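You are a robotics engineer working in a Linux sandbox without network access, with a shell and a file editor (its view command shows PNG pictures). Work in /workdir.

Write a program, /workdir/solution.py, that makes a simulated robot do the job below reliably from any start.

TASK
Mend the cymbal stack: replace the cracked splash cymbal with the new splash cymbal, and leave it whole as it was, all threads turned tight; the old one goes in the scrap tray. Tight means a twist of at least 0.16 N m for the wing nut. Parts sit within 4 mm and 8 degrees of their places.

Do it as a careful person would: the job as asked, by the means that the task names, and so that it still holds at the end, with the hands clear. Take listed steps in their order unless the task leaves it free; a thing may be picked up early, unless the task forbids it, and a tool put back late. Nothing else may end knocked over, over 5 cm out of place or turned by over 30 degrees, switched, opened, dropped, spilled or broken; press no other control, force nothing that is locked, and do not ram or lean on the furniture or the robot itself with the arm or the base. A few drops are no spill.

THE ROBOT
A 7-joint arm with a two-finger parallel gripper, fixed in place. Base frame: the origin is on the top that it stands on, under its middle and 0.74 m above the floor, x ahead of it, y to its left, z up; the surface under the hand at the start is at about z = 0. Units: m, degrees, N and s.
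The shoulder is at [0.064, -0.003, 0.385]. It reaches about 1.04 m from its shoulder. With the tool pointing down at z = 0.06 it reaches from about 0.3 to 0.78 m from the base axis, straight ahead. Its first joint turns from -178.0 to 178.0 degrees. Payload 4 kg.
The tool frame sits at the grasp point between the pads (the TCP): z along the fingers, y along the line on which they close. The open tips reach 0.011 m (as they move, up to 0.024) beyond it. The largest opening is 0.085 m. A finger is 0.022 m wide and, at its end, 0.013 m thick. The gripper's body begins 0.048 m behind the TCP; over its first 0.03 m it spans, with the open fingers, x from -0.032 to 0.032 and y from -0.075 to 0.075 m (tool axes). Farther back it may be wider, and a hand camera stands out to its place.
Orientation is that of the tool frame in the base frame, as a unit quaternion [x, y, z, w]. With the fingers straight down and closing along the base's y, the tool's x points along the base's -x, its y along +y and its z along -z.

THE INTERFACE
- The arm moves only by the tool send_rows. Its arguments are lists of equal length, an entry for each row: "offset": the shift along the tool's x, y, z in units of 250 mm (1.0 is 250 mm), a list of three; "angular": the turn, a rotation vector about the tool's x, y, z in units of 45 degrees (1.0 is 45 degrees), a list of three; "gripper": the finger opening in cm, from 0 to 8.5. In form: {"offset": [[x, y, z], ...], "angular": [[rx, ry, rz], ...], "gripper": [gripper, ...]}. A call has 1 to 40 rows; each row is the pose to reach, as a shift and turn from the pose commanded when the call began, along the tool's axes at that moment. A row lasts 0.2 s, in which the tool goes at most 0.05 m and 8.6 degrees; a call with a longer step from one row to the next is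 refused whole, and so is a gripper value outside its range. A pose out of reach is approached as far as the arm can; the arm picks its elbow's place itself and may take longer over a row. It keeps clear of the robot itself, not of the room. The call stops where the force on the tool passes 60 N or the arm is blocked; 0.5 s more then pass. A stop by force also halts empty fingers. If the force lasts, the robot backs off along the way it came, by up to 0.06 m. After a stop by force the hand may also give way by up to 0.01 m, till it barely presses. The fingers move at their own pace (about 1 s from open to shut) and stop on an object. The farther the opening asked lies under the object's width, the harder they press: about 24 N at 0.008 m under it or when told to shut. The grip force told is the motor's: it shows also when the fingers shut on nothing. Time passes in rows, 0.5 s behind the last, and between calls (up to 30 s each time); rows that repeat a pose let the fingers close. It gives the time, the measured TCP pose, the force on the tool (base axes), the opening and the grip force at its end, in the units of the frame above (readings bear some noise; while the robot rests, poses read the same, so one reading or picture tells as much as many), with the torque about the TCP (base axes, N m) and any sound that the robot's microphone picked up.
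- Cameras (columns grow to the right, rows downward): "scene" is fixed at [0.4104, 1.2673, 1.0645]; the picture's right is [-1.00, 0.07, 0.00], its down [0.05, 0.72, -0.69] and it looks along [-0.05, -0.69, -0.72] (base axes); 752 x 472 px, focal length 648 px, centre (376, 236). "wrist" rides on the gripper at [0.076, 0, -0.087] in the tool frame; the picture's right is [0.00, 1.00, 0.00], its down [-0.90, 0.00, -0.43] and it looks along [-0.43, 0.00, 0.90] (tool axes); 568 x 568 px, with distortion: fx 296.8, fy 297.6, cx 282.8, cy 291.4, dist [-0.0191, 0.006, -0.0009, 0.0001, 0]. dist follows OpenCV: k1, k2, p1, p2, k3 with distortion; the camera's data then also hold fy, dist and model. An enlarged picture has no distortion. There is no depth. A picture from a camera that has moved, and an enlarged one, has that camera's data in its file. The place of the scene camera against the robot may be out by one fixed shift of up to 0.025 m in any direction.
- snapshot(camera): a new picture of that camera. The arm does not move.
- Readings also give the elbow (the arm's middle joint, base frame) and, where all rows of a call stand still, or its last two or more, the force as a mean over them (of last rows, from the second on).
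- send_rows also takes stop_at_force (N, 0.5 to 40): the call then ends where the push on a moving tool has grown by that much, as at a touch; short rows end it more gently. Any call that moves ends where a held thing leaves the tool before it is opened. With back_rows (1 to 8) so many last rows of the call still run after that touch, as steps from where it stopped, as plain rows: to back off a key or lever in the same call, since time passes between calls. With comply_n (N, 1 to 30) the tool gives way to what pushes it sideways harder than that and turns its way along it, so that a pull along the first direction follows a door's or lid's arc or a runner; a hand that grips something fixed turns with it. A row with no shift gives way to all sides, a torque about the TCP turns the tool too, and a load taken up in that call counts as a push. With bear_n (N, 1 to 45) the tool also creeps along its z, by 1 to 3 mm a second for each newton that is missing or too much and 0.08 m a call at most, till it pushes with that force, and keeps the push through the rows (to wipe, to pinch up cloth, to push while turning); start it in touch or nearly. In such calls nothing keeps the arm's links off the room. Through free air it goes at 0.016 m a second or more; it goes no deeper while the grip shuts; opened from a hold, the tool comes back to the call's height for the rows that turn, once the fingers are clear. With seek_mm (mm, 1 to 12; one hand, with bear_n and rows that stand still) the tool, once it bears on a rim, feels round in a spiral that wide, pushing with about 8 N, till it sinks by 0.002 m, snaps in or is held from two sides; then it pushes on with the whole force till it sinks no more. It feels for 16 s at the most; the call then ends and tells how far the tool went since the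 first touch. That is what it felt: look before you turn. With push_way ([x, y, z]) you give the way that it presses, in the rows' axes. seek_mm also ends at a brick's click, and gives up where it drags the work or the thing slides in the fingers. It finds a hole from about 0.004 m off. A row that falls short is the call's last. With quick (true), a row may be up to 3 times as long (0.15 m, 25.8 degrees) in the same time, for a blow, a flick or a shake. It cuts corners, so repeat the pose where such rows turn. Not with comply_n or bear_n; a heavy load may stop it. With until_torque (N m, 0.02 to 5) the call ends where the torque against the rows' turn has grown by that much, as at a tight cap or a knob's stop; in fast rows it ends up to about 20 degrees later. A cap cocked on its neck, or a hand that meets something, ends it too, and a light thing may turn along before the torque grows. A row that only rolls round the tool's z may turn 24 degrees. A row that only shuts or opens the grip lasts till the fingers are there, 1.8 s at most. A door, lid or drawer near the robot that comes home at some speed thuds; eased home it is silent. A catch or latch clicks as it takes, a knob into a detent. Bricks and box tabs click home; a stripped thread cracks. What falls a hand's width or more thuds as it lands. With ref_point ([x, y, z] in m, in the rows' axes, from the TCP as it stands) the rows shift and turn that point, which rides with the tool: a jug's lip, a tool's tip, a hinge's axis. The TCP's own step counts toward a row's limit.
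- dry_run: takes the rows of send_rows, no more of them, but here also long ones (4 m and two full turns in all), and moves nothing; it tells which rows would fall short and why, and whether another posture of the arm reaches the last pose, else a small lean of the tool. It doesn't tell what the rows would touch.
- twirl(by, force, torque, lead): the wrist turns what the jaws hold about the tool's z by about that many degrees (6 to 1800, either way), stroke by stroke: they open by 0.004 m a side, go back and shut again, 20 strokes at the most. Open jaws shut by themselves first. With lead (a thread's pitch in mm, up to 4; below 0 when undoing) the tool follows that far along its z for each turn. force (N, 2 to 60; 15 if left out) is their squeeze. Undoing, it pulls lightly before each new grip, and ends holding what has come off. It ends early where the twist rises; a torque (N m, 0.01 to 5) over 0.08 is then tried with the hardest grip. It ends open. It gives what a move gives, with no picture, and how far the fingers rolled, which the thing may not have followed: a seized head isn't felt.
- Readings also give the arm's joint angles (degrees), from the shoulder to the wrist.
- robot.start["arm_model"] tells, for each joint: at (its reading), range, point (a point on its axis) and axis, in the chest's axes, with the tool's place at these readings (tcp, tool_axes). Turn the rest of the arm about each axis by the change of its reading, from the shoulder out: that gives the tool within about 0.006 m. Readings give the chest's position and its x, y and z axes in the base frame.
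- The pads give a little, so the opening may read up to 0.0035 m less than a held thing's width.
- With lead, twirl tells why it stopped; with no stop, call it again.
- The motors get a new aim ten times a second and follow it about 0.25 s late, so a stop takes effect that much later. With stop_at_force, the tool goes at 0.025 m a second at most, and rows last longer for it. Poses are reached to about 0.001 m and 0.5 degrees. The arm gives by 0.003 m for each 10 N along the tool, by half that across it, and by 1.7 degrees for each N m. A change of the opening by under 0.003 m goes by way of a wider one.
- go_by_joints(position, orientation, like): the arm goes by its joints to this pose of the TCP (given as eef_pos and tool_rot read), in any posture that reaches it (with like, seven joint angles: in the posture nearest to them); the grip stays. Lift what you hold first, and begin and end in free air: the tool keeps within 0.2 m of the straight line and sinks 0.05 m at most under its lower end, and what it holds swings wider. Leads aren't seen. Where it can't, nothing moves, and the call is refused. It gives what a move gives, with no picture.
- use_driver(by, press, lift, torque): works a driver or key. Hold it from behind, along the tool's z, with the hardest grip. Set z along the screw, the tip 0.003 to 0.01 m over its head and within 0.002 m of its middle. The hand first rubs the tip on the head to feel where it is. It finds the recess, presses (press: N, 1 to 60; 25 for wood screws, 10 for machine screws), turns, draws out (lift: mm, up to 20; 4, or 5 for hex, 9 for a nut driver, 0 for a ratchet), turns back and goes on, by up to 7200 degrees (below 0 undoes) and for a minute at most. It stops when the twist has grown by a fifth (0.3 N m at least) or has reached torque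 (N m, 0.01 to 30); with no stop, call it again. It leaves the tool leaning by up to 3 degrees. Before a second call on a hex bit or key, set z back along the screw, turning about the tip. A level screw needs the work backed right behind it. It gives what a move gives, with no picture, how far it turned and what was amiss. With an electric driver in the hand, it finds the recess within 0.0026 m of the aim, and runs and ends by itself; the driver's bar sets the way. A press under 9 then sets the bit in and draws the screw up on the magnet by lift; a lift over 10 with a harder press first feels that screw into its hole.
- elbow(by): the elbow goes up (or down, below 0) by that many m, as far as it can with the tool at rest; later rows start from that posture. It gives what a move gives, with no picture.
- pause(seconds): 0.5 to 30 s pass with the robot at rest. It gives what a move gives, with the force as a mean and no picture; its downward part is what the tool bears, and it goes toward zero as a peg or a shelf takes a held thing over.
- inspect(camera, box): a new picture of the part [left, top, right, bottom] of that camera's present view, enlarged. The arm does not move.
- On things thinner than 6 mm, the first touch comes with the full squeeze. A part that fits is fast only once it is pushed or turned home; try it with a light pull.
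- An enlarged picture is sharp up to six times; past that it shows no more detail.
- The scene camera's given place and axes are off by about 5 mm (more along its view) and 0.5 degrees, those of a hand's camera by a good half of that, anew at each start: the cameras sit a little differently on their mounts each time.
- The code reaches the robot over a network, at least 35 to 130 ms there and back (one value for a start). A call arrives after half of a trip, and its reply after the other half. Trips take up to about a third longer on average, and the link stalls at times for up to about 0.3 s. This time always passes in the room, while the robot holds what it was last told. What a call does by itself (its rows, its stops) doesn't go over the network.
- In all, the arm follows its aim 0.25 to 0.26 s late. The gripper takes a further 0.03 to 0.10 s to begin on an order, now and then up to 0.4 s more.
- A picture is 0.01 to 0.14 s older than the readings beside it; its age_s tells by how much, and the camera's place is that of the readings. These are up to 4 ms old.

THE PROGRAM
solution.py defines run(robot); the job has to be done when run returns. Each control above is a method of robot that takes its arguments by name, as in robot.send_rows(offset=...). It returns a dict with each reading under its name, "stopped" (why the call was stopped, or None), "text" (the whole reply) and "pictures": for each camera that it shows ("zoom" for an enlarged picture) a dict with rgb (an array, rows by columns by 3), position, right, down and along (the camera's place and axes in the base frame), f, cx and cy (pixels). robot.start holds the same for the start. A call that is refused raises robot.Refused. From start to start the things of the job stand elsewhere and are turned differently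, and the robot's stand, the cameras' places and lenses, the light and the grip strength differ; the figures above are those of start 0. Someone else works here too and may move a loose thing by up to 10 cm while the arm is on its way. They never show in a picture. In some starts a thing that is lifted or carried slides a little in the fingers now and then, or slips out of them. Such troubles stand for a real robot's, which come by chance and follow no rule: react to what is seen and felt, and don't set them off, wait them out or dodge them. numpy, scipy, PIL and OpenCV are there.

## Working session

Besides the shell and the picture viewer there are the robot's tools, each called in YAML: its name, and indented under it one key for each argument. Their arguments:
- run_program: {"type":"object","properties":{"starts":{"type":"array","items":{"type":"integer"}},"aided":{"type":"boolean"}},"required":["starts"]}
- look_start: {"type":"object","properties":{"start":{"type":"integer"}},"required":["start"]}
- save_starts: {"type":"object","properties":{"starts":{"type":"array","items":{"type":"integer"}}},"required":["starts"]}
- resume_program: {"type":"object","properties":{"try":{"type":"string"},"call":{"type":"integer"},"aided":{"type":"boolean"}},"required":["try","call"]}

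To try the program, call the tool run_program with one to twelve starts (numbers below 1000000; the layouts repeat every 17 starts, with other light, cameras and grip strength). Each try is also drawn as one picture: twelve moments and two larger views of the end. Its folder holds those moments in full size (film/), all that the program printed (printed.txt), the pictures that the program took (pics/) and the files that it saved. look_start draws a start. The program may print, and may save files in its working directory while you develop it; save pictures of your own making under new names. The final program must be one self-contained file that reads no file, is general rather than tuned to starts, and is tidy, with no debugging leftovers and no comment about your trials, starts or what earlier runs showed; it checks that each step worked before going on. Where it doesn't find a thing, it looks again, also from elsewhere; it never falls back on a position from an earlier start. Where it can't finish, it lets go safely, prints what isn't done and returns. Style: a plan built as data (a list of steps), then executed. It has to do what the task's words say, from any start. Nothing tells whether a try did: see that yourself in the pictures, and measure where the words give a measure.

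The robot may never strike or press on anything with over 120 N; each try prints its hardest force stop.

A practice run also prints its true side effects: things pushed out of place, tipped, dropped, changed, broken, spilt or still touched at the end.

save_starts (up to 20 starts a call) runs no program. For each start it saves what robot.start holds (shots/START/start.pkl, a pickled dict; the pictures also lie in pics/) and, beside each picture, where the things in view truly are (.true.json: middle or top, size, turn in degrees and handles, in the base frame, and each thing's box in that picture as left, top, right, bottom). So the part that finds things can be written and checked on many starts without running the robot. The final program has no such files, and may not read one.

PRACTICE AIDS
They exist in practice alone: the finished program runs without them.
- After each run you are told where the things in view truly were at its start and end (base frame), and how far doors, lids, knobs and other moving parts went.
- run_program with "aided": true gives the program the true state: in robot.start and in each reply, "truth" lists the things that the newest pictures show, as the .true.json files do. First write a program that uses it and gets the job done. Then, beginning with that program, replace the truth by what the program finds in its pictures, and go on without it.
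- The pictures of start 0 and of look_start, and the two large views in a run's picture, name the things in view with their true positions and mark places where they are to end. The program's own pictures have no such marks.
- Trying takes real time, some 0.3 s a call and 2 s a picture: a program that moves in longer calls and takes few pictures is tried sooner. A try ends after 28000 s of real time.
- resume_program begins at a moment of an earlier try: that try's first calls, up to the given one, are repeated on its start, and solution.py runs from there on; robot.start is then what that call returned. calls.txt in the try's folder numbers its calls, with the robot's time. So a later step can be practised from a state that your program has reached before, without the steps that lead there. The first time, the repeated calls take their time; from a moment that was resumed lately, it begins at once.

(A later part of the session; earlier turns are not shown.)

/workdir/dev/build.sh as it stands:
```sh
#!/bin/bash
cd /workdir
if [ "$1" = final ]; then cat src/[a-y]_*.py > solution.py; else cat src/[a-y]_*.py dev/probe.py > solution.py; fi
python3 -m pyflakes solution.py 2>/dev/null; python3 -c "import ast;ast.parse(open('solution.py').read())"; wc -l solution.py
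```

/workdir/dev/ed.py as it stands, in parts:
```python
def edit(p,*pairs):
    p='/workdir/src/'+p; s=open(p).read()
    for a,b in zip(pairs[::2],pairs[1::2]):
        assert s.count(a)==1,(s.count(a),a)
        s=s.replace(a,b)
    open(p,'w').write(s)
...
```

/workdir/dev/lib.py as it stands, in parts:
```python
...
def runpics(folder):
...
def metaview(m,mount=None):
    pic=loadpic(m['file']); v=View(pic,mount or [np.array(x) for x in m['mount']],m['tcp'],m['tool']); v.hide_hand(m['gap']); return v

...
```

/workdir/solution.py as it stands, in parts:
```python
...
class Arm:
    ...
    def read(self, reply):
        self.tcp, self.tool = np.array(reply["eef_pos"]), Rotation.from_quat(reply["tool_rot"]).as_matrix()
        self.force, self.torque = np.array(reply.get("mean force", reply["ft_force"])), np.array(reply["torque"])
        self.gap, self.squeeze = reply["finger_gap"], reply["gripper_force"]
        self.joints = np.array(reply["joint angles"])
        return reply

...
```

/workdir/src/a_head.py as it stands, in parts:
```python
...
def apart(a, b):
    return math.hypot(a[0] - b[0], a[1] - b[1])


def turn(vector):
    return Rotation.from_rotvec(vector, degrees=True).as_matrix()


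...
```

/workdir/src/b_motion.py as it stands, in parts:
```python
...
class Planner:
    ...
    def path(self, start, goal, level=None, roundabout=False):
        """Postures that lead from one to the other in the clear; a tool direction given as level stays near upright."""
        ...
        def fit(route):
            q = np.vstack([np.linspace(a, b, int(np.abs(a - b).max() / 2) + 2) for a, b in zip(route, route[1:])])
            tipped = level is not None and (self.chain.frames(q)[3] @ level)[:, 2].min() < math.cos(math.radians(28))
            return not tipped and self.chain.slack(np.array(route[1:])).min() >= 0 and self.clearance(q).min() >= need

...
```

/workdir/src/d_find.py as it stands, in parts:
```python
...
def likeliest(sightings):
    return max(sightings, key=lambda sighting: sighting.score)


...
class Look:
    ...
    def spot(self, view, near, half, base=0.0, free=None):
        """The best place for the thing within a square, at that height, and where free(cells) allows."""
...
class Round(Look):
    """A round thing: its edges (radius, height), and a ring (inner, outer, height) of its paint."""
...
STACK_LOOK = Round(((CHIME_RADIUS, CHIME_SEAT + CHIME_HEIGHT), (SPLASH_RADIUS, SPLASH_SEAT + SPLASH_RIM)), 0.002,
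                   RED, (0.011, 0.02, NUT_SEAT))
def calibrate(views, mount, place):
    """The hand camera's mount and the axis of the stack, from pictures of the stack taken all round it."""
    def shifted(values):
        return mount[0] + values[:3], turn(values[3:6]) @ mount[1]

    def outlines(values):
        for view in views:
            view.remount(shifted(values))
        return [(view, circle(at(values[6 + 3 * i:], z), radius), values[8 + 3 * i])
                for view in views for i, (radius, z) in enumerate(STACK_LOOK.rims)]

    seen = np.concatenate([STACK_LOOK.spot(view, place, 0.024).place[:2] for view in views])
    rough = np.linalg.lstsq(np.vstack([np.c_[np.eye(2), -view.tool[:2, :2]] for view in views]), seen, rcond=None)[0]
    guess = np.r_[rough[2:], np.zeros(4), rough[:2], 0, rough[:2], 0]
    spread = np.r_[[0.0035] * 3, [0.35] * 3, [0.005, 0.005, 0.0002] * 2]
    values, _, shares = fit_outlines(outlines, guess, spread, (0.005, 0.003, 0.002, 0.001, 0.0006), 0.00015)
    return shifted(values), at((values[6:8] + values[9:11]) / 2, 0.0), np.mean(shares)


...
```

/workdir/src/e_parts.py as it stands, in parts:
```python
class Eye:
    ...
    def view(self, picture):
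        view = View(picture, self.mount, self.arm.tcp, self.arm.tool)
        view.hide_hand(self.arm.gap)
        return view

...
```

```bash
cd /workdir && cat dev/pics.py dev/lib.py; python3 dev/pics.py 063_start128 3,4,5,6,7,8,9,10 380; ls dev
```

```text
import sys; sys.path.insert(0,'/workdir/dev')
from lib import *
f='/workdir/runs/'+sys.argv[1]; meta=runpics(f); idx=[int(a) for a in sys.argv[2].split(',')]
size=int(sys.argv[3]) if len(sys.argv)>3 else 480
ims=[]
for i in idx:
    im=cv2.imread(meta[i]['file'])[...,::-1]; ims.append(cv2.resize(im,(size,int(size*im.shape[0]/im.shape[1])),interpolation=cv2.INTER_AREA))
    print(i,meta[i]['who'],(meta[i]['tcp']*1e3).round(1),[(t['name'],(np.array(t.get('centre',t.get('top')))*1e3).round(1).tolist(),t.get('tilt')) for t in meta[i]['truth'] if any(k in t['name'] for k in ('splash','felt','chime','nut'))])
tile(ims,min(len(ims),max(1,1600//size)),labels=idx)
import glob,pickle,sys,os,time
src=''.join(open(f).read() for f in sorted(glob.glob('/workdir/src/[a-y]_*.py')))
exec(compile(src,'sol','exec'))
np.set_printoptions(precision=2,suppress=True,linewidth=200)
def logs():
    for s in range(17):
        d=pickle.load(open(glob.glob(f'/workdir/runs/01[78]_start{s}/log.pkl')[0],'rb')); T={}
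        for e in d['log']:
            for t in e['truth']: T.setdefault(t['name'],t)
        yield s,d,T
CAMERA_PLACE=np.array([0.076,0,-0.087]); CAMERA_AXES=np.array([[0.0, -0.9029, -0.4299], [1.0, 0.0, 0.0], [0.0, -0.4299, 0.9029]])
NOM=(CAMERA_PLACE,Rotation.from_matrix(CAMERA_AXES).as_matrix())
def mkview(e,mount=NOM):
    v=View(e['pic'],mount,e['tcp'],e['tool']); v.hide_hand(e['gap']); return v
def tile(ims,n,path='/workdir/v/m.png',labels=None):
    ims=[np.ascontiguousarray(np.clip(m,0,255).astype(np.uint8)[...,::-1]) for m in ims]
    H=max(m.shape[0] for m in ims); W=max(m.shape[1] for m in ims)
    ims=[np.pad(m,((0,H-m.shape[0]),(0,W-m.shape[1]),(0,0))) for m in ims]
    for i,m in enumerate(ims): cv2.putText(m,str(labels[i] if labels else i),(3,14),0,0.5,(0,0,255),1)
    while len(ims)%n: ims.append(np.zeros_like(ims[0]))
    cv2.imwrite(path,np.vstack([np.hstack(ims[i:i+n]) for i in range(0,len(ims),n)]))
def dots(im,px,col=(0,255,0)):
    for p in np.round(px).astype(int).reshape(-1,2):
        if 0<=p[0]<im.shape[1] and 0<=p[1]<im.shape[0]: im[max(p[1]-1,0):p[1]+1,max(p[0]-1,0):p[0]+1]=col
import json
def loadpic(path):
    d=json.load(open(path.replace('.png','.json'))); d['rgb']=cv2.imread(path)[...,::-1].copy(); return d
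def fileview(path,gap,mount=NOM):
    pic=loadpic(path); p,A=camera_pose(pic); tool=A@NOM[1].T
    v=View(pic,mount,p-tool@NOM[0],tool); v.hide_hand(gap); return v
def runpics(folder):
    meta=json.load(open(folder+'/meta.json')); calls=open(folder+'/calls.txt').read()
    files=sorted(f for f in glob.glob(folder+'/pics/*.png') if not os.path.basename(f).startswith('000'))
    files.sort(key=lambda f:int(os.path.basename(f).split('_')[0]))
    assert len(files)==len(meta),(len(files),len(meta))
    for m,f in zip(meta,files):
        m['file']=f; m['tcp']=np.array(m['tcp']); m['tool']=Rotation.from_quat(m['rot']).as_matrix()
        m['T']={}
        for t in m['truth']: m['T'].setdefault(t['name'],[]).append(t)
    return meta
def metaview(m,mount=None):
    pic=loadpic(m['file']); v=View(pic,mount or [np.array(x) for x in m['mount']],m['tcp'],m['tool']); v.hide_hand(m['gap']); return v

def roomof(folder):
    M=runpics(folder); vs=[metaview(m) for m in M if m['who'].endswith(('survey>look_down>look','find_stack>look_down>look'))]
    rod=np.array([m['rod'] for m in M if m['rod']][0])
    for view in vs: view.hide(np.vstack([circle(at(rod, z), SPLASH_RADIUS + 0.006, count=24) for z in (0.085, 0.115)]))
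    room=Room(); maps=map_table(vs,rod); room.chart(*maps)
    return room,vs,maps,rod
def loadgo(folder,i=-1):
    g=pickle.load(open(folder+'/gos.pkl','rb'))[i]; room=roomof(folder)[0]
    start=pickle.load(open('/workdir/shots/%d/start.pkl'%(int(folder.split('start')[1])%17),'rb'))
    room.things,room.tray,room.wall=g['things'],g['tray'],g['wall']; pl=Planner(Chain(start),room); pl.load=g['load']
    return pl,g
class Fake:
    def __init__(s,st): s.start=st
def jobof(folder):
    room,vs,maps,rod=roomof(folder); M=runpics(folder)
    job=Job(Fake(pickle.load(open('/workdir/shots/%d/start.pkl'%(int(folder.split('start')[1])%17),'rb'))))
    job.room.chart(*maps); job.rod=rod; job.note_stack(); job.note_tray(spot_tray(vs,rod))
    job.note(NEW,at([t for m in M for t in m['truth'] if t['name']=='new splash cymbal'][0]['centre'],HOLDER_SEAT))
    q,_=job.planner.chain.postures(np.array([at(rod,0.3)]),np.array([facing(heading_of(rod))]),np.array([0])); job.arm.joints=q[0]
    return job
3 attempt>measure>look [326.3 422.3 270.8] [('new splash cymbal', [191.0, 284.0, 74.0], 0), ('cup chime', [361.0, 389.0, 131.0], 0), ('cymbal felt', [361.0, 389.0, 129.0], 0), ('wing nut', [361.0, 389.0, 147.0], 0), ('cracked splash cymbal', [361.0, 389.0, 101.0], 0)]
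4 attempt>measure>look [289.3 388.5 230.9] [('new splash cymbal', [191.0, 284.0, 74.0], 0), ('cup chime', [361.0, 389.0, 131.0], 0), ('cymbal felt', [361.0, 389.0, 129.0], 0), ('wing nut', [361.0, 389.0, 147.0], 0), ('cracked splash cymbal', [361.0, 389.0, 101.0], 0)]
5 attempt>measure>look [422.8 396.7 230.1] [('new splash cymbal', [191.0, 284.0, 74.0], 0), ('cup chime', [361.0, 389.0, 131.0], 0), ('cymbal felt', [361.0, 389.0, 129.0], 0), ('wing nut', [361.0, 389.0, 147.0], 0), ('cracked splash cymbal', [361.0, 389.0, 101.0], 0)]
6 attempt>measure>look [365.1 389.4 207.3] [('new splash cymbal', [191.0, 284.0, 74.0], 0), ('cup chime', [361.0, 389.0, 131.0], 0), ('cymbal felt', [361.0, 389.0, 129.0], 0), ('wing nut', [361.0, 389.0, 147.0], 0), ('cracked splash cymbal', [361.0, 389.0, 101.0], 0)]
7 attempt>measure>look [368.4 357.6 270.6] [('new splash cymbal', [191.0, 284.0, 74.0], 0), ('cup chime', [361.0, 389.0, 131.0], 0), ('cymbal felt', [361.0, 389.0, 129.0], 0), ('wing nut', [361.0, 389.0, 147.0], 0), ('cracked splash cymbal', [361.0, 389.0, 101.0], 0)]
8 attempt>measure>look [294.4 422.7 231.3] [('new splash cymbal', [191.0, 284.0, 74.0], 0), ('cup chime', [361.0, 389.0, 131.0], 0), ('cymbal felt', [361.0, 389.0, 129.0], 0), ('wing nut', [361.0, 389.0, 147.0], 0), ('cracked splash cymbal', [361.0, 389.0, 101.0], 0)]
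9 attempt>measure>look [298.  429.9 231.7] [('new splash cymbal', [191.0, 284.0, 74.0], 0), ('cup chime', [361.0, 389.0, 131.0], 0), ('cymbal felt', [361.0, 389.0, 129.0], 0), ('wing nut', [361.0, 389.0, 147.0], 0), ('cracked splash cymbal', [361.0, 389.0, 101.0], 0)]
10 attempt>measure>look [353.8 405.3 204.7] [('new splash cymbal', [191.0, 284.0, 74.0], 0), ('cup chime', [361.0, 389.0, 131.0], 0), ('cymbal felt', [361.0, 389.0, 129.0], 0), ('wing nut', [361.0, 389.0, 147.0], 0), ('cracked splash cymbal', [361.0, 389.0, 101.0], 0)]
base.py
build.sh
chart.py
collect.py
ed.py
emu.py
lib.py
mk.py
mont.py
mounts.pkl
ortho.py
pics.py
probe.py
src_032
src_046
src_050
src_060
sum.py
t1.py
t10.py
t11.py
t12.py
t13.py
t14.py
t15.py
t16.py
t17.py
t18.py
t19.py
t2.py
t20.py
t21.py
t22.py
t23.py
t24.py
t25.py
t26.py
t27.py
t28.py
t29.py
t3.py
t30.py
t31.py
t32.py
t33.py
t34.py
t35.py
t36.py
t37.py
t38.py
t4.py
t40.py
t41.py
t42.py
t43.py
t44.py
t45.py
t46.py
t47.py
t48.py
t49.py
t5.py
t50.py
t51.py
t52.py
t53.py
t54.py
t55.py
t6.py
t7.py
t8.py
t9.py
t_keys.py
tr.sh
x1.py
x10.py
x2.py
x3.py
x4.py
x5.py
x6.py
x7.py
x8.py
x9.py
```

View /workdir/v/m.png

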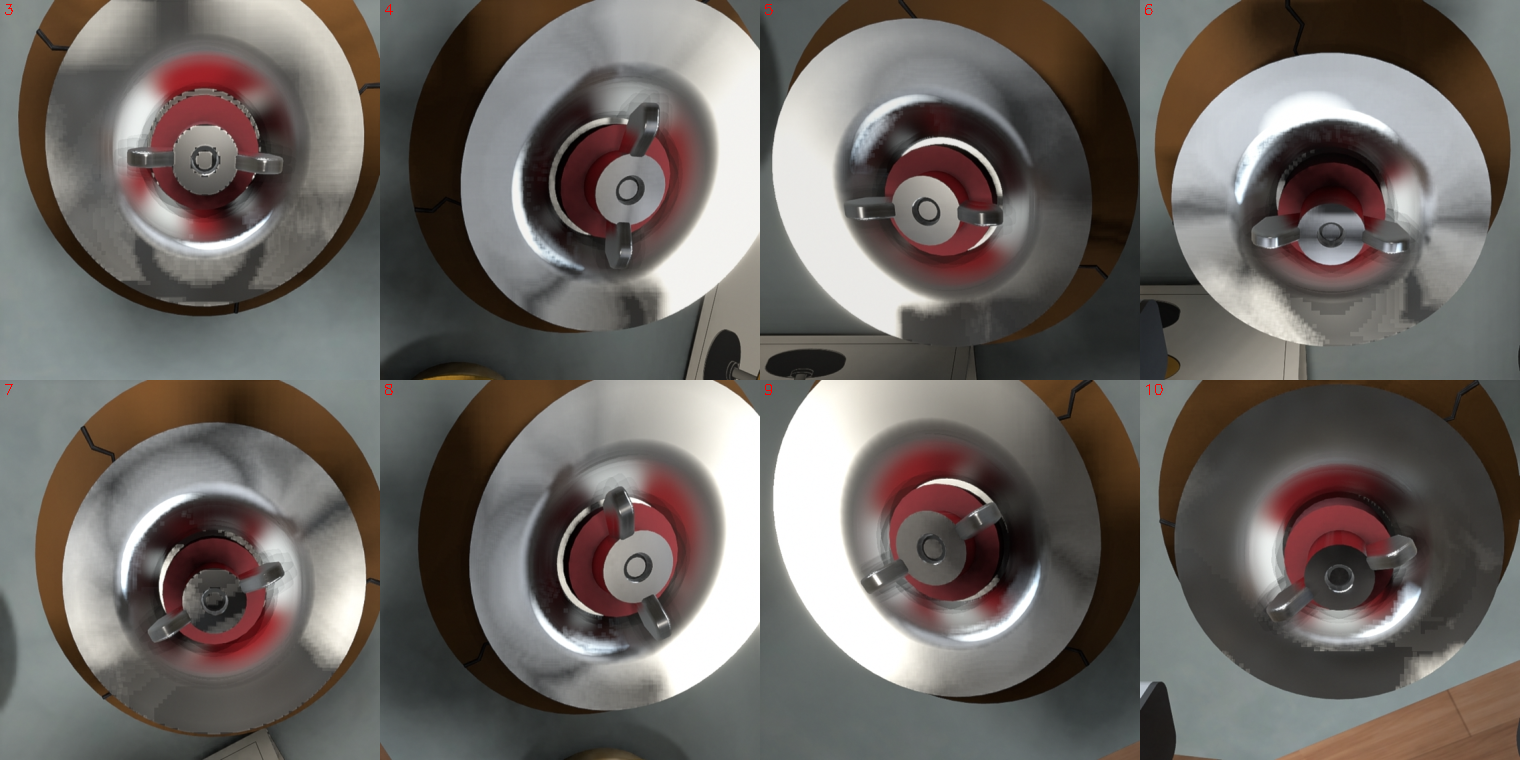

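```bash
cd /workdir && cat > dev/t56.py <<'EOF'
import sys; sys.path.insert(0,'/workdir/dev')
from lib import *
from multiprocessing import Pool
CH=Round(STACK_LOOK.rims[:1],0.002,STACK_LOOK.paint,STACK_LOOK.patch)
def one(f):
    try: M=runpics(f)
    except Exception as e: return None
    ms=[m for m in M if m['who'].endswith('measure>look')][:4]
    if len(ms)<4: return None
    T=[t for m in M for t in m['truth'] if t['name']=='cymbal stand']
    if not T: return None
    true=np.array(T[0]['centre'][:2])
    out=[f[-14:]]
    for look in (STACK_LOOK,CH):
        vs=[metaview(m) for m in ms]; place=np.array(ms[0]['rod'])
        sp=[look.spot(v,place,0.024) for v in vs]
        seen=np.concatenate([s.place[:2] for s in sp]); A=np.vstack([np.c_[np.eye(2),-v.tool[:2,:2]] for v in vs])
        r=np.linalg.lstsq(A,seen,rcond=None)[0]
        out+= [np.linalg.norm(r[:2]-true)*1e3, np.abs(A@r-seen).max()*1e3, min(s.score for s in sp)]
    out.append(np.linalg.norm(place[:2]-true)*1e3)
    return out
fs=[f for f in sorted(glob.glob('/workdir/runs/0[4-6]*_start*')) if os.path.exists(f+'/meta.json')]
with Pool(2) as p: R=[r for r in p.map(one,fs) if r]
A=np.array([r[1:] for r in R]); print(len(A)); print('median',np.median(A,0)); print('max',A.max(0)); print('min',A.min(0))
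for r in R:
    if max(r[1],r[4])>3.5 or max(r[2],r[5])>5: print(r[0],np.array(r[1:]))
EOF
time python3 dev/t56.py
```

```text
60
median [0.79 1.15 0.61 0.77 1.14 0.76 3.19]
max [ 6.83  7.71  0.71  7.06 10.29  0.89  8.22]
min [0.09 0.01 0.38 0.05 0.   0.42 0.1 ]
s/063_start128 [ 6.83  7.71  0.38  7.06 10.29  0.42  8.22]
real	0m10.698s
user	0m16.492s
sys	0m1.425s
```

```bash
cd /workdir && cp -r src dev/src_063 && python3 - <<'EOF'
import sys; sys.path.insert(0,'dev')
from ed import *
edit('d_find.py','''    seen = np.concatenate([STACK_LOOK.spot(view, place, 0.024).place[:2] for view in views])
    rough = np.linalg.lstsq(np.vstack([np.c_[np.eye(2), -view.tool[:2, :2]] for view in views]), seen, rcond=None)[0]
''','''    equations = [np.c_[np.eye(2), -view.tool[:2, :2], STACK_LOOK.spot(view, place, 0.024).place[:2]] for view in views]
    all_but_one = [np.vstack(some) for some in itertools.combinations(equations, len(views) - 1)]
    rough = min((np.linalg.lstsq(rows[:, :4], rows[:, 4], rcond=None) for rows in all_but_one), key=lambda fit: fit[1].sum())[0]
''')
EOF
cat > dev/t57.py <<'EOF'
import sys; sys.path.insert(0,'/workdir/dev')
from lib import *
from multiprocessing import Pool
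def one(f):
    try: M=runpics(f)
    except Exception as e: return None
    ms=[m for m in M if m['who'].endswith('measure>look')][:4]
    if len(ms)<4: return None
    T=[t for m in M for t in m['truth'] if t['name']=='cracked splash cymbal']
    nxt=[m for m in M if m['n']>ms[-1]['n'] and not m['who'].endswith('measure>look')]
    if not T or not nxt: return None
    true=np.array(T[0]['centre'][:2])
    vs=[metaview(m) for m in ms]; place=np.array(ms[0]['rod'])
    mount,rod,ag=calibrate(vs,[np.array(x) for x in ms[0]['mount']],place)
    return [f[-14:],apart(rod,true)*1e3,apart(rod,nxt[0]['rod'])*1e3,np.linalg.norm(mount[0]-nxt[0]['mount'][0])*1e3,ag,np.linalg.norm(mount[0]-ms[0]['mount'][0])*1e3]
fs=[f for f in sorted(glob.glob('/workdir/runs/0[4-6]*_start*')) if os.path.exists(f+'/meta.json')]
with Pool(2) as p: R=[r for r in p.map(one,fs) if r]
A=np.array([r[1:] for r in R]); print(len(A)); print('median',np.median(A,0)); print('max',A.max(0)); print('min',A.min(0))
for r in R:
    if r[1]>1.2 or r[2]>0.2 or r[4]<0.72 or r[5]>7: print(r[0],np.array(r[1:]))
EOF
time python3 dev/t57.py
```

```text
60
median [0.38 0.   0.   0.84 3.7 ]
max [3.64 3.56 6.99 0.87 7.13]
min [0.07 0.   0.   0.15 1.06]
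ns/055_start96 [0.62 0.   0.04 0.67 2.42]
s/062_start122 [0.38 0.   0.01 0.83 7.13]
s/063_start128 [3.64 3.56 6.99 0.15 6.  ]
real	0m23.712s
user	0m42.560s
sys	0m0.800s
```

```bash
cd /workdir && cat > dev/t58.py <<'EOF'
import sys; sys.path.insert(0,'/workdir/dev')
from lib import *
M=runpics('/workdir/runs/063_start128')
ms=[m for m in M if m['who'].endswith('measure>look')]
good=[np.array(x) for x in M[12]['mount']]; m0=[np.array(x) for x in ms[0]['mount']]
print((good[0]-m0[0])*1e3, Rotation.from_matrix(good[1]@m0[1].T).as_rotvec(degrees=True), M[12]['rod'], ms[0]['rod'])
place=np.array(ms[0]['rod'])
CH=Round(STACK_LOOK.rims[:1],0.002,STACK_LOOK.paint,STACK_LOOK.patch)
for m in ms:
    v=metaview(m); g=metaview(m,good)
    print([ (s.place[:2]*1e3,round(s.score,2)) for s in (STACK_LOOK.spot(v,place,0.024),CH.spot(v,place,0.024),STACK_LOOK.spot(g,place,0.024),likeliest(STACK_LOOK.spot(v,place,0.024,z) for z in (-0.006,-0.003,0,0.003,0.006)))])
EOF
python3 dev/t58.py
```

```text
[-7.54 -2.61  8.96] [-0.04 -0.05 -0.08] [0.3607804407788726, 0.3890506280833304, 0.0] [0.35610000000000086, 0.3956000000000009, 0.0]
[(array([364.1, 389.6]), 0.62), (array([358.1, 387.6]), 0.64), (array([360.1, 389.6]), 0.67), (array([364.1, 381.6]), 0.65)]
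[(array([354.1, 409.6]), 0.39), (array([354.1, 409.6]), 0.53), (array([360.1, 387.6]), 0.49), (array([368.1, 391.6]), 0.49)]
[(array([356.1, 393.6]), 0.45), (array([356.1, 393.6]), 0.61), (array([360.1, 387.6]), 0.65), (array([356.1, 395.6]), 0.62)]
[(array([356.1, 395.6]), 0.38), (array([356.1, 393.6]), 0.42), (array([362.1, 389.6]), 0.59), (array([358.1, 395.6]), 0.55)]
[(array([366.1, 393.6]), 0.69), (array([366.1, 393.6]), 0.73), (array([360.1, 389.6]), 0.73), (array([366.1, 393.6]), 0.73)]
[(array([364.1, 383.6]), 0.46), (array([362.1, 403.6]), 0.59), (array([360.1, 389.6]), 0.52), (array([366.1, 383.6]), 0.51)]
[(array([356.1, 385.6]), 0.47), (array([356.1, 385.6]), 0.63), (array([362.1, 389.6]), 0.6), (array([356.1, 385.6]), 0.58)]
[(array([356.1, 385.6]), 0.52), (array([356.1, 385.6]), 0.68), (array([362.1, 389.6]), 0.64), (array([356.1, 383.6]), 0.63)]
```

```bash
cd /workdir && cp dev/src_063/d_find.py src/d_find.py && python3 - <<'EOF'
import sys; sys.path.insert(0,'dev')
from ed import *
edit('d_find.py','''    seen = np.concatenate([STACK_LOOK.spot(view, place, 0.024).place[:2] for view in views])
    rough = np.linalg.lstsq(np.vstack([np.c_[np.eye(2), -view.tool[:2, :2]] for view in views]), seen, rcond=None)[0]
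    guess = np.r_[rough[2:], np.zeros(4), rough[:2], 0, rough[:2], 0]
''','''    trials = [[STACK_LOOK.spot(view, place, 0.028, nearer) for view in views] for nearer in np.linspace(-0.012, 0.012, 7)]
    seen = np.array([sighting.place for sighting in max(trials, key=lambda trial: sum(sighting.score for sighting in trial))])
    rough = np.linalg.lstsq(np.vstack([np.c_[np.eye(2), -view.tool[:2, :2]] for view in views]), seen[:, :2].ravel(), rcond=None)[0]
    guess = np.r_[rough[2:], seen[0, 2], np.zeros(3), rough[:2], 0, rough[:2], 0]
''')
EOF
time python3 dev/t57.py
cat > dev/t59.py <<'EOF'
import sys; sys.path.insert(0,'/workdir/dev')
from lib import *
from multiprocessing import Pool
def one(f):
    try: M=runpics(f)
    except Exception as e: return None
    ms=[m for m in M if m['who'].endswith('measure>look')][-4:]
    if len(ms)<4: return None
    nxt=[m for m in M if m['n']>ms[-1]['n'] and not m['who'].endswith('measure>look')]
    if not nxt: return None
    rnd=np.random.default_rng(abs(hash(f))%1000)
    good=[np.array(x) for x in nxt[0]['mount']]; e=rnd.normal(size=3)*0.006; m0=[good[0]+e,turn(rnd.normal(size=3)*0.4)@good[1]]
    vs=[metaview(m,m0) for m in ms]; place=np.array(nxt[0]['rod'])+np.r_[rnd.normal(size=2)*0.005,0]
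    mount,rod,ag=calibrate(vs,m0,place)
    return [f[-14:],apart(rod,nxt[0]['rod'])*1e3,np.linalg.norm(mount[0]-good[0])*1e3,ag,*(e*1e3)]
fs=[f for f in sorted(glob.glob('/workdir/runs/0[4-6]*_start*')) if os.path.exists(f+'/meta.json')]
with Pool(2) as p: R=[r for r in p.map(one,fs) if r]
A=np.array([r[1:] for r in R]); print(len(A)); print('median',np.median(A,0)); print('max',A.max(0)); print('min',A.min(0))
for r in R:
    if r[1]>0.3 or r[2]>0.5 or r[3]<0.7: print(r[0],np.array(r[1:]))
EOF
time python3 dev/t59.py
```

```text
60
median [0.38 0.   0.01 0.84 3.7 ]
max [ 0.66  0.45  0.25  0.87 12.13]
min [0.07 0.   0.   0.67 1.09]
ns/055_start96 [0.62 0.   0.   0.67 2.42]
s/062_start122 [0.38 0.01 0.05 0.83 7.15]
s/063_start128 [ 0.54  0.45  0.25  0.84 12.13]
60
median [0.02 0.1  0.84 0.84 0.31 0.59]
max [ 0.52  1.76  0.86 10.73 12.99  9.56]
min [  0.     0.02   0.64 -14.66 -11.78 -15.32]
ns/046_start75 [ 0.11  1.14  0.75  1.19 -0.94 -0.67]
ns/055_start91 [0.13 0.59 0.83 7.05 3.28 3.31]
ns/055_start96 [0.52 1.76 0.64 2.85 6.75 3.29]
s/060_start102 [ 0.13  0.62  0.79  1.74  6.65 -0.01]
s/060_start103 [ 0.16  0.7   0.7   1.83 -6.24  4.5 ]
s/062_start120 [0.12 0.61 0.74 0.49 9.62 7.59]
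s/063_start128 [ 0.23  1.02  0.69 -8.4  -8.93 -0.69]
real	0m39.590s
user	1m10.647s
sys	0m0.882s

real	0m37.638s
user	1m7.916s
sys	0m0.678s
```

```bash
cd /workdir && dev/build.sh final && python3 -m pyflakes solution.py; python3 - <<'EOF'
import ast,re,collections
s=open('/workdir/solution.py').read(); t=ast.parse(s)
names=[]
for n in ast.walk(t):
    if isinstance(n,(ast.FunctionDef,ast.ClassDef)): names.append(n.name)
for n in t.body:
    if isinstance(n,ast.Assign):
        for x in ast.walk(n.targets[0]):
            if isinstance(x,ast.Name): names.append(x.id)
for n in ast.walk(t):
    if isinstance(n,ast.Attribute) and isinstance(n.ctx,ast.Store): names.append(n.attr)
print([n for n in set(names) if len(re.findall(r'\b'+n+r'\b',s))<2])
print(max(len(l) for l in s.split('\n')), sum(len(l)>140 for l in s.split('\n')), re.findall(r'open\(|truth|pickle|json',s))
EOF
cp solution.py dev/final_064.py
```

```text
1933 solution.py
['run']
152 5 []
python3.13: No module named pyflakes
```

run_program:
  starts: [137,138,139,140,141,142,143,144,145,146,147,148]

```text
start 137: the program ran to its end; ended at 692 s after 366 calls; force stops 0; side effects: none; picture: runs/064_start137/film.png
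truly, at the start (base frame, m): cymbal stand middle [0.389, -0.36, 0.075], turned 135.0 degrees; new splash cymbal middle [0.251, -0.172, 0.074], turned 130.0 degrees; cup chime middle [0.389, -0.361, 0.131], turned 135.0 degrees; cymbal felt middle [0.389, -0.361, 0.129], turned 135.0 degrees; wing nut middle [0.389, -0.36, 0.147], turned 135.0 degrees; cracked splash cymbal middle [0.389, -0.36, 0.101], turned 135.0 degrees; scrap tray top [0.488, -0.587, 0.004], turned 135.0 degrees; cymbal holder middle [0.251, -0.172, 0.046], turned 130.0 degrees
truly, at the end (base frame, m): cymbal stand middle [0.389, -0.361, 0.075], turned 135.0 degrees; new splash cymbal middle [0.389, -0.359, 0.101], turned 163.0 degrees; cup chime middle [0.389, -0.362, 0.131], turned 170.0 degrees; cymbal felt middle [0.389, -0.361, 0.129], turned 169.0 degrees; wing nut middle [0.389, -0.361, 0.147], turned 120.0 degrees; cracked splash cymbal middle [0.486, -0.61, 0.013], turned 164.0 degrees; scrap tray top [0.488, -0.587, 0.004], turned 135.0 degrees; scrap tray middle [0.488, -0.587, 0.013], turned 135.0 degrees; cymbal holder middle [0.251, -0.172, 0.046], turned 130.0 degrees
Done.

start 138: the program ran to its end; ended at 655 s after 356 calls; force stops 0; side effects: none; picture: runs/064_start138/film.png
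truly, at the start (base frame, m): cymbal stand middle [0.361, 0.389, 0.075], turned -135.0 degrees; new splash cymbal middle [0.221, 0.231, 0.074], turned -126.0 degrees; cup chime middle [0.361, 0.389, 0.131], turned -135.0 degrees; cymbal felt middle [0.361, 0.389, 0.129], turned -135.0 degrees; wing nut middle [0.361, 0.389, 0.147], turned -135.0 degrees; cracked splash cymbal middle [0.361, 0.389, 0.101], turned -135.0 degrees; scrap tray top [0.633, 0.469, 0.004], turned -138.0 degrees; cymbal holder middle [0.221, 0.231, 0.046], turned -126.0 degrees; cymbal leaflet middle [0.365, 0.054, 0.133], turned -137.0 degrees; scrap tray middle [0.633, 0.469, 0.013], turned -138.0 degrees
truly, at the end (base frame, m): cymbal stand middle [0.361, 0.389, 0.075], turned -135.0 degrees; new splash cymbal middle [0.36, 0.388, 0.101], turned -89.0 degrees; cup chime middle [0.361, 0.388, 0.131], turned -138.0 degrees; cymbal felt middle [0.361, 0.388, 0.129], turned -139.0 degrees; wing nut middle [0.361, 0.389, 0.147], turned -132.0 degrees; cracked splash cymbal middle [0.644, 0.466, 0.013], turned -127.0 degrees; scrap tray top [0.633, 0.469, 0.004], turned -138.0 degrees; cymbal holder middle [0.221, 0.231, 0.046], turned -126.0 degrees; scrap tray middle [0.633, 0.469, 0.013], turned -138.0 degrees; cymbal leaflet middle [0.365, 0.054, 0.133], turned -137.0 degrees
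Done.

start 139: the program ran to its end; ended at 674 s after 348 calls; force stops 0; side effects: none; picture: runs/064_start139/film.png
truly, at the start (base frame, m): cymbal stand middle [0.361, 0.389, 0.075], turned -135.0 degrees; new splash cymbal middle [0.265, 0.222, 0.074], turned -124.0 degrees; cymbal felt middle [0.361, 0.389, 0.115], turned -135.0 degrees; cup chime middle [0.361, 0.389, 0.131], turned -135.0 degrees; cymbal felt middle [0.361, 0.389, 0.129], turned -135.0 degrees; wing nut middle [0.361, 0.389, 0.147], turned -135.0 degrees; cracked splash cymbal middle [0.361, 0.389, 0.101], turned -135.0 degrees; scrap tray top [0.632, 0.5, 0.004], turned -145.0 degrees; cymbal holder middle [0.265, 0.222, 0.046], turned -124.0 degrees
truly, at the end (base frame, m): cymbal stand middle [0.359, 0.388, 0.075], turned -135.0 degrees; new splash cymbal middle [0.36, 0.387, 0.101], turned -87.0 degrees; cymbal felt middle [0.36, 0.388, 0.115], turned 88.0 degrees; cup chime middle [0.36, 0.389, 0.131], turned -136.0 degrees; cymbal felt middle [0.36, 0.388, 0.129], turned -137.0 degrees; wing nut middle [0.359, 0.388, 0.147], turned -73.0 degrees; cracked splash cymbal middle [0.646, 0.502, 0.013], turned -117.0 degrees; scrap tray top [0.632, 0.5, 0.004], turned -145.0 degrees; cymbal holder middle [0.265, 0.222, 0.046], turned -123.0 degrees; scrap tray middle [0.632, 0.5, 0.013], turned -145.0 degrees
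Done.

start 140: the program ran to its end; ended at 768 s after 370 calls; force stops 0; side effects: none; picture: runs/064_start140/film.png
truly, at the start (base frame, m): cymbal stand middle [0.361, 0.389, 0.075], turned -135.0 degrees; new splash cymbal middle [0.185, 0.302, 0.074], turned -139.0 degrees; cup chime middle [0.361, 0.389, 0.131], turned -135.0 degrees; cymbal felt middle [0.361, 0.389, 0.129], turned -135.0 degrees; wing nut middle [0.361, 0.389, 0.147], turned -135.0 degrees; cracked splash cymbal middle [0.361, 0.389, 0.101], turned -135.0 degrees; scrap tray top [0.631, 0.48, 0.004], turned -135.0 degrees; cymbal holder middle [0.185, 0.302, 0.046], turned -139.0 degrees
truly, at the end (base frame, m): cymbal stand middle [0.361, 0.389, 0.075], turned -135.0 degrees; cymbal felt middle [0.36, 0.389, 0.101], turned -136.0 degrees; new splash cymbal middle [0.206, 0.278, 0.062], turned -141.0 degrees; cymbal felt middle [0.611, 0.289, 0.006], turned 46.0 degrees; cup chime middle [0.43, 0.565, 0.01], turned -122.0 degrees; cymbal felt middle [0.432, 0.565, 0.008], turned -122.0 degrees; wing nut middle [0.537, 0.314, 0.012], turned 160.0 degrees; cracked splash cymbal middle [0.629, 0.458, 0.013], turned -119.0 degrees; scrap tray top [0.611, 0.463, 0.004], turned -135.0 degrees; scrap tray middle [0.611, 0.463, 0.013], turned -135.0 degrees
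put the new splash on the rod: the fingers missed the new splash
put the new splash on the rod: the new splash may no longer be where it was
put the new splash on the rod: the new splash may no longer be where it was
put the new splash on the rod: the new splash may no longer be where it was
put the new splash on the rod: the fingers missed the new splash
put the new splash on the rod: the new splash may no longer be where it was
put the new splash on the rod: the fingers missed the new splash
put the new splash on the rod: stopped in row 7: the arm was blocked (forearm on something outside); the commanded pose is now the measured one
put the new splash on the rod: the fingers missed the new splash
put the new splash on the rod: the fingers missed the new splash
put the new splash on the rod: the new splash may no longer be where it was
put the new splash on the rod: the fingers missed the new splash
Not done: put the new splash on the rod; put the middle felt back; put the chime back with the top felt; see that the top felt lies in the chime; set the wing nut on the rod; start it on its thread; turn the wing nut tight; see that the stack is whole

start 141: the program ran to its end; ended at 645 s after 323 calls; force stops 0; side effects: none; picture: runs/064_start141/film.png
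truly, at the start (base frame, m): cymbal stand middle [0.396, 0.354, 0.075], turned -135.0 degrees; new splash cymbal middle [0.297, 0.186, 0.074], turned -153.0 degrees; cymbal felt middle [0.396, 0.354, 0.115], turned -135.0 degrees; cup chime middle [0.396, 0.353, 0.131], turned -135.0 degrees; cymbal felt middle [0.396, 0.353, 0.129], turned -135.0 degrees; wing nut middle [0.396, 0.354, 0.147], turned -135.0 degrees; cracked splash cymbal middle [0.396, 0.354, 0.101], turned -135.0 degrees; scrap tray top [0.63, 0.449, 0.004], turned -135.0 degrees; cymbal leaflet middle [0.368, -0.046, 0.133], turned -134.0 degrees; cymbal holder middle [0.297, 0.186, 0.046], turned -153.0 degrees
truly, at the end (base frame, m): cymbal stand middle [0.396, 0.353, 0.075], turned -135.0 degrees; new splash cymbal middle [0.397, 0.354, 0.101], turned -113.0 degrees; cymbal felt middle [0.396, 0.354, 0.115], turned -168.0 degrees; cup chime middle [0.396, 0.355, 0.131], turned -136.0 degrees; cymbal felt middle [0.397, 0.354, 0.129], turned -135.0 degrees; wing nut middle [0.396, 0.353, 0.147], turned -71.0 degrees; cracked splash cymbal middle [0.649, 0.447, 0.013], turned -115.0 degrees; scrap tray top [0.63, 0.449, 0.004], turned -135.0 degrees; cymbal holder middle [0.297, 0.186, 0.046], turned -153.0 degrees; scrap tray middle [0.63, 0.449, 0.013], turned -135.0 degrees
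Done.

start 142: the program ran to its end; ended at 641 s after 332 calls; force stops 0; side effects: none; picture: runs/064_start142/film.png
truly, at the start (base frame, m): cymbal stand middle [0.389, -0.36, 0.075], turned 135.0 degrees; new splash cymbal middle [0.211, -0.232, 0.074], turned 107.0 degrees; cup chime middle [0.389, -0.361, 0.131], turned 135.0 degrees; cymbal felt middle [0.389, -0.361, 0.129], turned 135.0 degrees; wing nut middle [0.389, -0.36, 0.147], turned 135.0 degrees; cracked splash cymbal middle [0.389, -0.36, 0.101], turned 135.0 degrees; scrap tray top [0.488, -0.587, 0.004], turned 135.0 degrees
truly, at the end (base frame, m): cymbal stand middle [0.389, -0.361, 0.075], turned 135.0 degrees; new splash cymbal middle [0.389, -0.361, 0.101], turned 136.0 degrees; cup chime middle [0.39, -0.36, 0.131], turned 178.0 degrees; cymbal felt middle [0.389, -0.361, 0.129], turned 177.0 degrees; wing nut middle [0.389, -0.361, 0.147], turned -54.0 degrees; cracked splash cymbal middle [0.488, -0.604, 0.013], turned 162.0 degrees; scrap tray top [0.488, -0.587, 0.004], turned 135.0 degrees; scrap tray middle [0.488, -0.587, 0.013], turned 135.0 degrees; cymbal holder middle [0.211, -0.232, 0.046], turned 107.0 degrees
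Done.

start 143: the program ran to its end; ended at 654 s after 343 calls; force stops 0; side effects: none; picture: runs/064_start143/film.png
truly, at the start (base frame, m): cymbal stand middle [0.354, -0.325, 0.075], turned 135.0 degrees; new splash cymbal middle [0.181, -0.215, 0.074], turned 157.0 degrees; cup chime middle [0.354, -0.325, 0.131], turned 135.0 degrees; cymbal felt middle [0.354, -0.325, 0.129], turned 135.0 degrees; wing nut middle [0.354, -0.325, 0.147], turned 135.0 degrees; cracked splash cymbal middle [0.354, -0.325, 0.101], turned 135.0 degrees; scrap tray top [0.456, -0.58, 0.004], turned 126.0 degrees
truly, at the end (base frame, m): cymbal stand middle [0.354, -0.325, 0.075], turned 134.0 degrees; new splash cymbal middle [0.354, -0.324, 0.101], turned -165.0 degrees; cup chime middle [0.354, -0.325, 0.131], turned 144.0 degrees; cymbal felt middle [0.354, -0.325, 0.129], turned 144.0 degrees; wing nut middle [0.354, -0.325, 0.147], turned 165.0 degrees; cracked splash cymbal middle [0.456, -0.6, 0.013], turned 165.0 degrees; scrap tray top [0.456, -0.58, 0.004], turned 126.0 degrees; cymbal holder middle [0.18, -0.215, 0.046], turned 157.0 degrees; scrap tray middle [0.456, -0.58, 0.013], turned 126.0 degrees; cymbal leaflet middle [-0.035, -0.302, 0.133], turned 134.0 degrees
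Done.

start 144: the program ran to its end; ended at 655 s after 358 calls; force stops 0; side effects: none; picture: runs/064_start144/film.png
truly, at the start (base frame, m): cymbal stand middle [0.53, 0.02, 0.075], turned 180.0 degrees; new splash cymbal middle [0.309, 0.043, 0.074], turned -178.0 degrees; cymbal felt middle [0.53, 0.02, 0.115], turned -180.0 degrees; cup chime middle [0.53, 0.02, 0.131], turned -180.0 degrees; cymbal felt middle [0.53, 0.02, 0.129], turned 180.0 degrees; wing nut middle [0.53, 0.02, 0.147], turned 180.0 degrees; cracked splash cymbal middle [0.53, 0.02, 0.101], turned -180.0 degrees; scrap tray top [0.785, -0.118, 0.004], turned -176.0 degrees; cymbal leaflet middle [0.298, -0.225, 0.133], turned 180.0 degrees
truly, at the end (base frame, m): cymbal stand middle [0.53, 0.02, 0.075], turned 180.0 degrees; new splash cymbal middle [0.531, 0.02, 0.101], turned -147.0 degrees; cup chime middle [0.531, 0.021, 0.131], turned -176.0 degrees; cymbal felt middle [0.531, 0.02, 0.129], turned -176.0 degrees; wing nut middle [0.53, 0.02, 0.147], turned -117.0 degrees; cracked splash cymbal middle [0.79, -0.135, 0.013], turned -168.0 degrees; scrap tray top [0.785, -0.118, 0.004], turned -176.0 degrees; cymbal holder middle [0.309, 0.043, 0.046], turned -178.0 degrees; scrap tray middle [0.785, -0.118, 0.013], turned -176.0 degrees; cymbal leaflet middle [0.298, -0.225, 0.133], turned 180.0 degrees
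Done.

start 145: the program ran to its end; ended at 748 s after 411 calls; force stops 0; side effects: none; picture: runs/064_start145/film.png
truly, at the start (base frame, m): cymbal stand middle [0.361, 0.389, 0.075], turned -135.0 degrees; new splash cymbal middle [0.191, 0.284, 0.074], turned -157.0 degrees; cup chime middle [0.361, 0.389, 0.131], turned -135.0 degrees; cymbal felt middle [0.361, 0.389, 0.129], turned -135.0 degrees; wing nut middle [0.361, 0.389, 0.147], turned -135.0 degrees; cracked splash cymbal middle [0.361, 0.389, 0.101], turned -135.0 degrees; scrap tray top [0.636, 0.474, 0.004], turned -125.0 degrees; cymbal leaflet middle [0.359, 0.077, 0.133], turned -132.0 degrees
truly, at the end (base frame, m): cymbal stand middle [0.361, 0.389, 0.075], turned -135.0 degrees; new splash cymbal middle [0.361, 0.39, 0.101], turned -118.0 degrees; cup chime middle [0.36, 0.388, 0.131], turned -136.0 degrees; cymbal felt middle [0.361, 0.388, 0.129], turned -136.0 degrees; wing nut middle [0.361, 0.389, 0.147], turned 10.0 degrees; cracked splash cymbal middle [0.653, 0.471, 0.013], turned -108.0 degrees; scrap tray top [0.636, 0.474, 0.004], turned -125.0 degrees; cymbal holder middle [0.191, 0.284, 0.046], turned -157.0 degrees; scrap tray middle [0.636, 0.474, 0.013], turned -125.0 degrees; cymbal leaflet middle [0.359, 0.077, 0.133], turned -132.0 degrees
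Done.

start 146: the program ran to its end; ended at 636 s after 332 calls; force stops 0; side effects: none; picture: runs/064_start146/film.png
truly, at the start (base frame, m): cymbal stand middle [0.12, 0.47, 0.075], turned 90.0 degrees; new splash cymbal middle [0.124, 0.703, 0.074], turned 74.0 degrees; cup chime middle [0.12, 0.47, 0.131], turned 90.0 degrees; cymbal felt middle [0.12, 0.47, 0.129], turned 90.0 degrees; wing nut middle [0.12, 0.47, 0.147], turned 90.0 degrees; cracked splash cymbal middle [0.12, 0.47, 0.101], turned 90.0 degrees; scrap tray top [0.03, 0.24, 0.004], turned 90.0 degrees; scrap tray middle [0.03, 0.24, 0.013], turned 90.0 degrees
truly, at the end (base frame, m): cymbal stand middle [0.12, 0.47, 0.075], turned 90.0 degrees; new splash cymbal middle [0.121, 0.469, 0.101], turned 82.0 degrees; cup chime middle [0.12, 0.47, 0.131], turned 103.0 degrees; cymbal felt middle [0.12, 0.47, 0.129], turned 103.0 degrees; wing nut middle [0.12, 0.47, 0.147], turned -151.0 degrees; cracked splash cymbal middle [0.034, 0.248, 0.013], turned 146.0 degrees; scrap tray top [0.03, 0.24, 0.004], turned 90.0 degrees; scrap tray middle [0.03, 0.24, 0.013], turned 90.0 degrees; cymbal holder middle [0.124, 0.703, 0.046], turned 74.0 degrees; cymbal leaflet middle [-0.105, 0.768, 0.133], turned 97.0 degrees
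Done.

start 147: the program ran to its end; ended at 635 s after 329 calls; force stops 0; side effects: none; picture: runs/064_start147/film.png
truly, at the start (base frame, m): cymbal stand middle [0.318, -0.36, 0.075], turned 135.0 degrees; new splash cymbal middle [0.184, -0.219, 0.074], turned 137.0 degrees; cup chime middle [0.318, -0.361, 0.131], turned 135.0 degrees; cymbal felt middle [0.318, -0.361, 0.129], turned 135.0 degrees; wing nut middle [0.318, -0.36, 0.147], turned 135.0 degrees; cracked splash cymbal middle [0.318, -0.36, 0.101], turned 135.0 degrees; scrap tray top [0.41, -0.632, 0.004], turned 140.0 degrees; cymbal leaflet middle [-0.012, -0.347, 0.133], turned 141.0 degrees; cymbal holder middle [0.184, -0.219, 0.046], turned 137.0 degrees
truly, at the end (base frame, m): cymbal stand middle [0.318, -0.36, 0.075], turned 135.0 degrees; new splash cymbal middle [0.319, -0.359, 0.101], turned 174.0 degrees; cup chime middle [0.319, -0.361, 0.131], turned 141.0 degrees; cymbal felt middle [0.319, -0.361, 0.129], turned 141.0 degrees; wing nut middle [0.318, -0.36, 0.147], turned -112.0 degrees; cracked splash cymbal middle [0.41, -0.645, 0.013], turned 170.0 degrees; scrap tray top [0.41, -0.632, 0.004], turned 140.0 degrees; cymbal holder middle [0.184, -0.219, 0.046], turned 137.0 degrees; scrap tray middle [0.41, -0.632, 0.013], turned 140.0 degrees; cymbal leaflet middle [-0.012, -0.347, 0.133], turned 141.0 degrees
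Done.

start 148: the program ran to its end; ended at 629 s after 318 calls; force stops 0; side effects: none; picture: runs/064_start148/film.png
truly, at the start (base frame, m): cymbal stand middle [0.396, 0.354, 0.075], turned -135.0 degrees; new splash cymbal middle [0.255, 0.2, 0.074], turned -112.0 degrees; cup chime middle [0.396, 0.353, 0.131], turned -135.0 degrees; cymbal felt middle [0.396, 0.353, 0.129], turned -135.0 degrees; wing nut middle [0.396, 0.354, 0.147], turned -135.0 degrees; cracked splash cymbal middle [0.396, 0.354, 0.101], turned -135.0 degrees; scrap tray top [0.664, 0.452, 0.004], turned -128.0 degrees; cymbal holder middle [0.255, 0.2, 0.046], turned -112.0 degrees
truly, at the end (base frame, m): cymbal stand middle [0.396, 0.354, 0.075], turned -135.0 degrees; new splash cymbal middle [0.396, 0.353, 0.101], turned -78.0 degrees; cup chime middle [0.396, 0.353, 0.131], turned -127.0 degrees; cymbal felt middle [0.396, 0.353, 0.129], turned -127.0 degrees; wing nut middle [0.396, 0.354, 0.147], turned -84.0 degrees; cracked splash cymbal middle [0.678, 0.45, 0.013], turned -115.0 degrees; scrap tray top [0.664, 0.452, 0.004], turned -128.0 degrees; cymbal holder middle [0.255, 0.199, 0.046], turned -112.0 degrees; scrap tray middle [0.664, 0.452, 0.013], turned -128.0 degrees
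Done.
```

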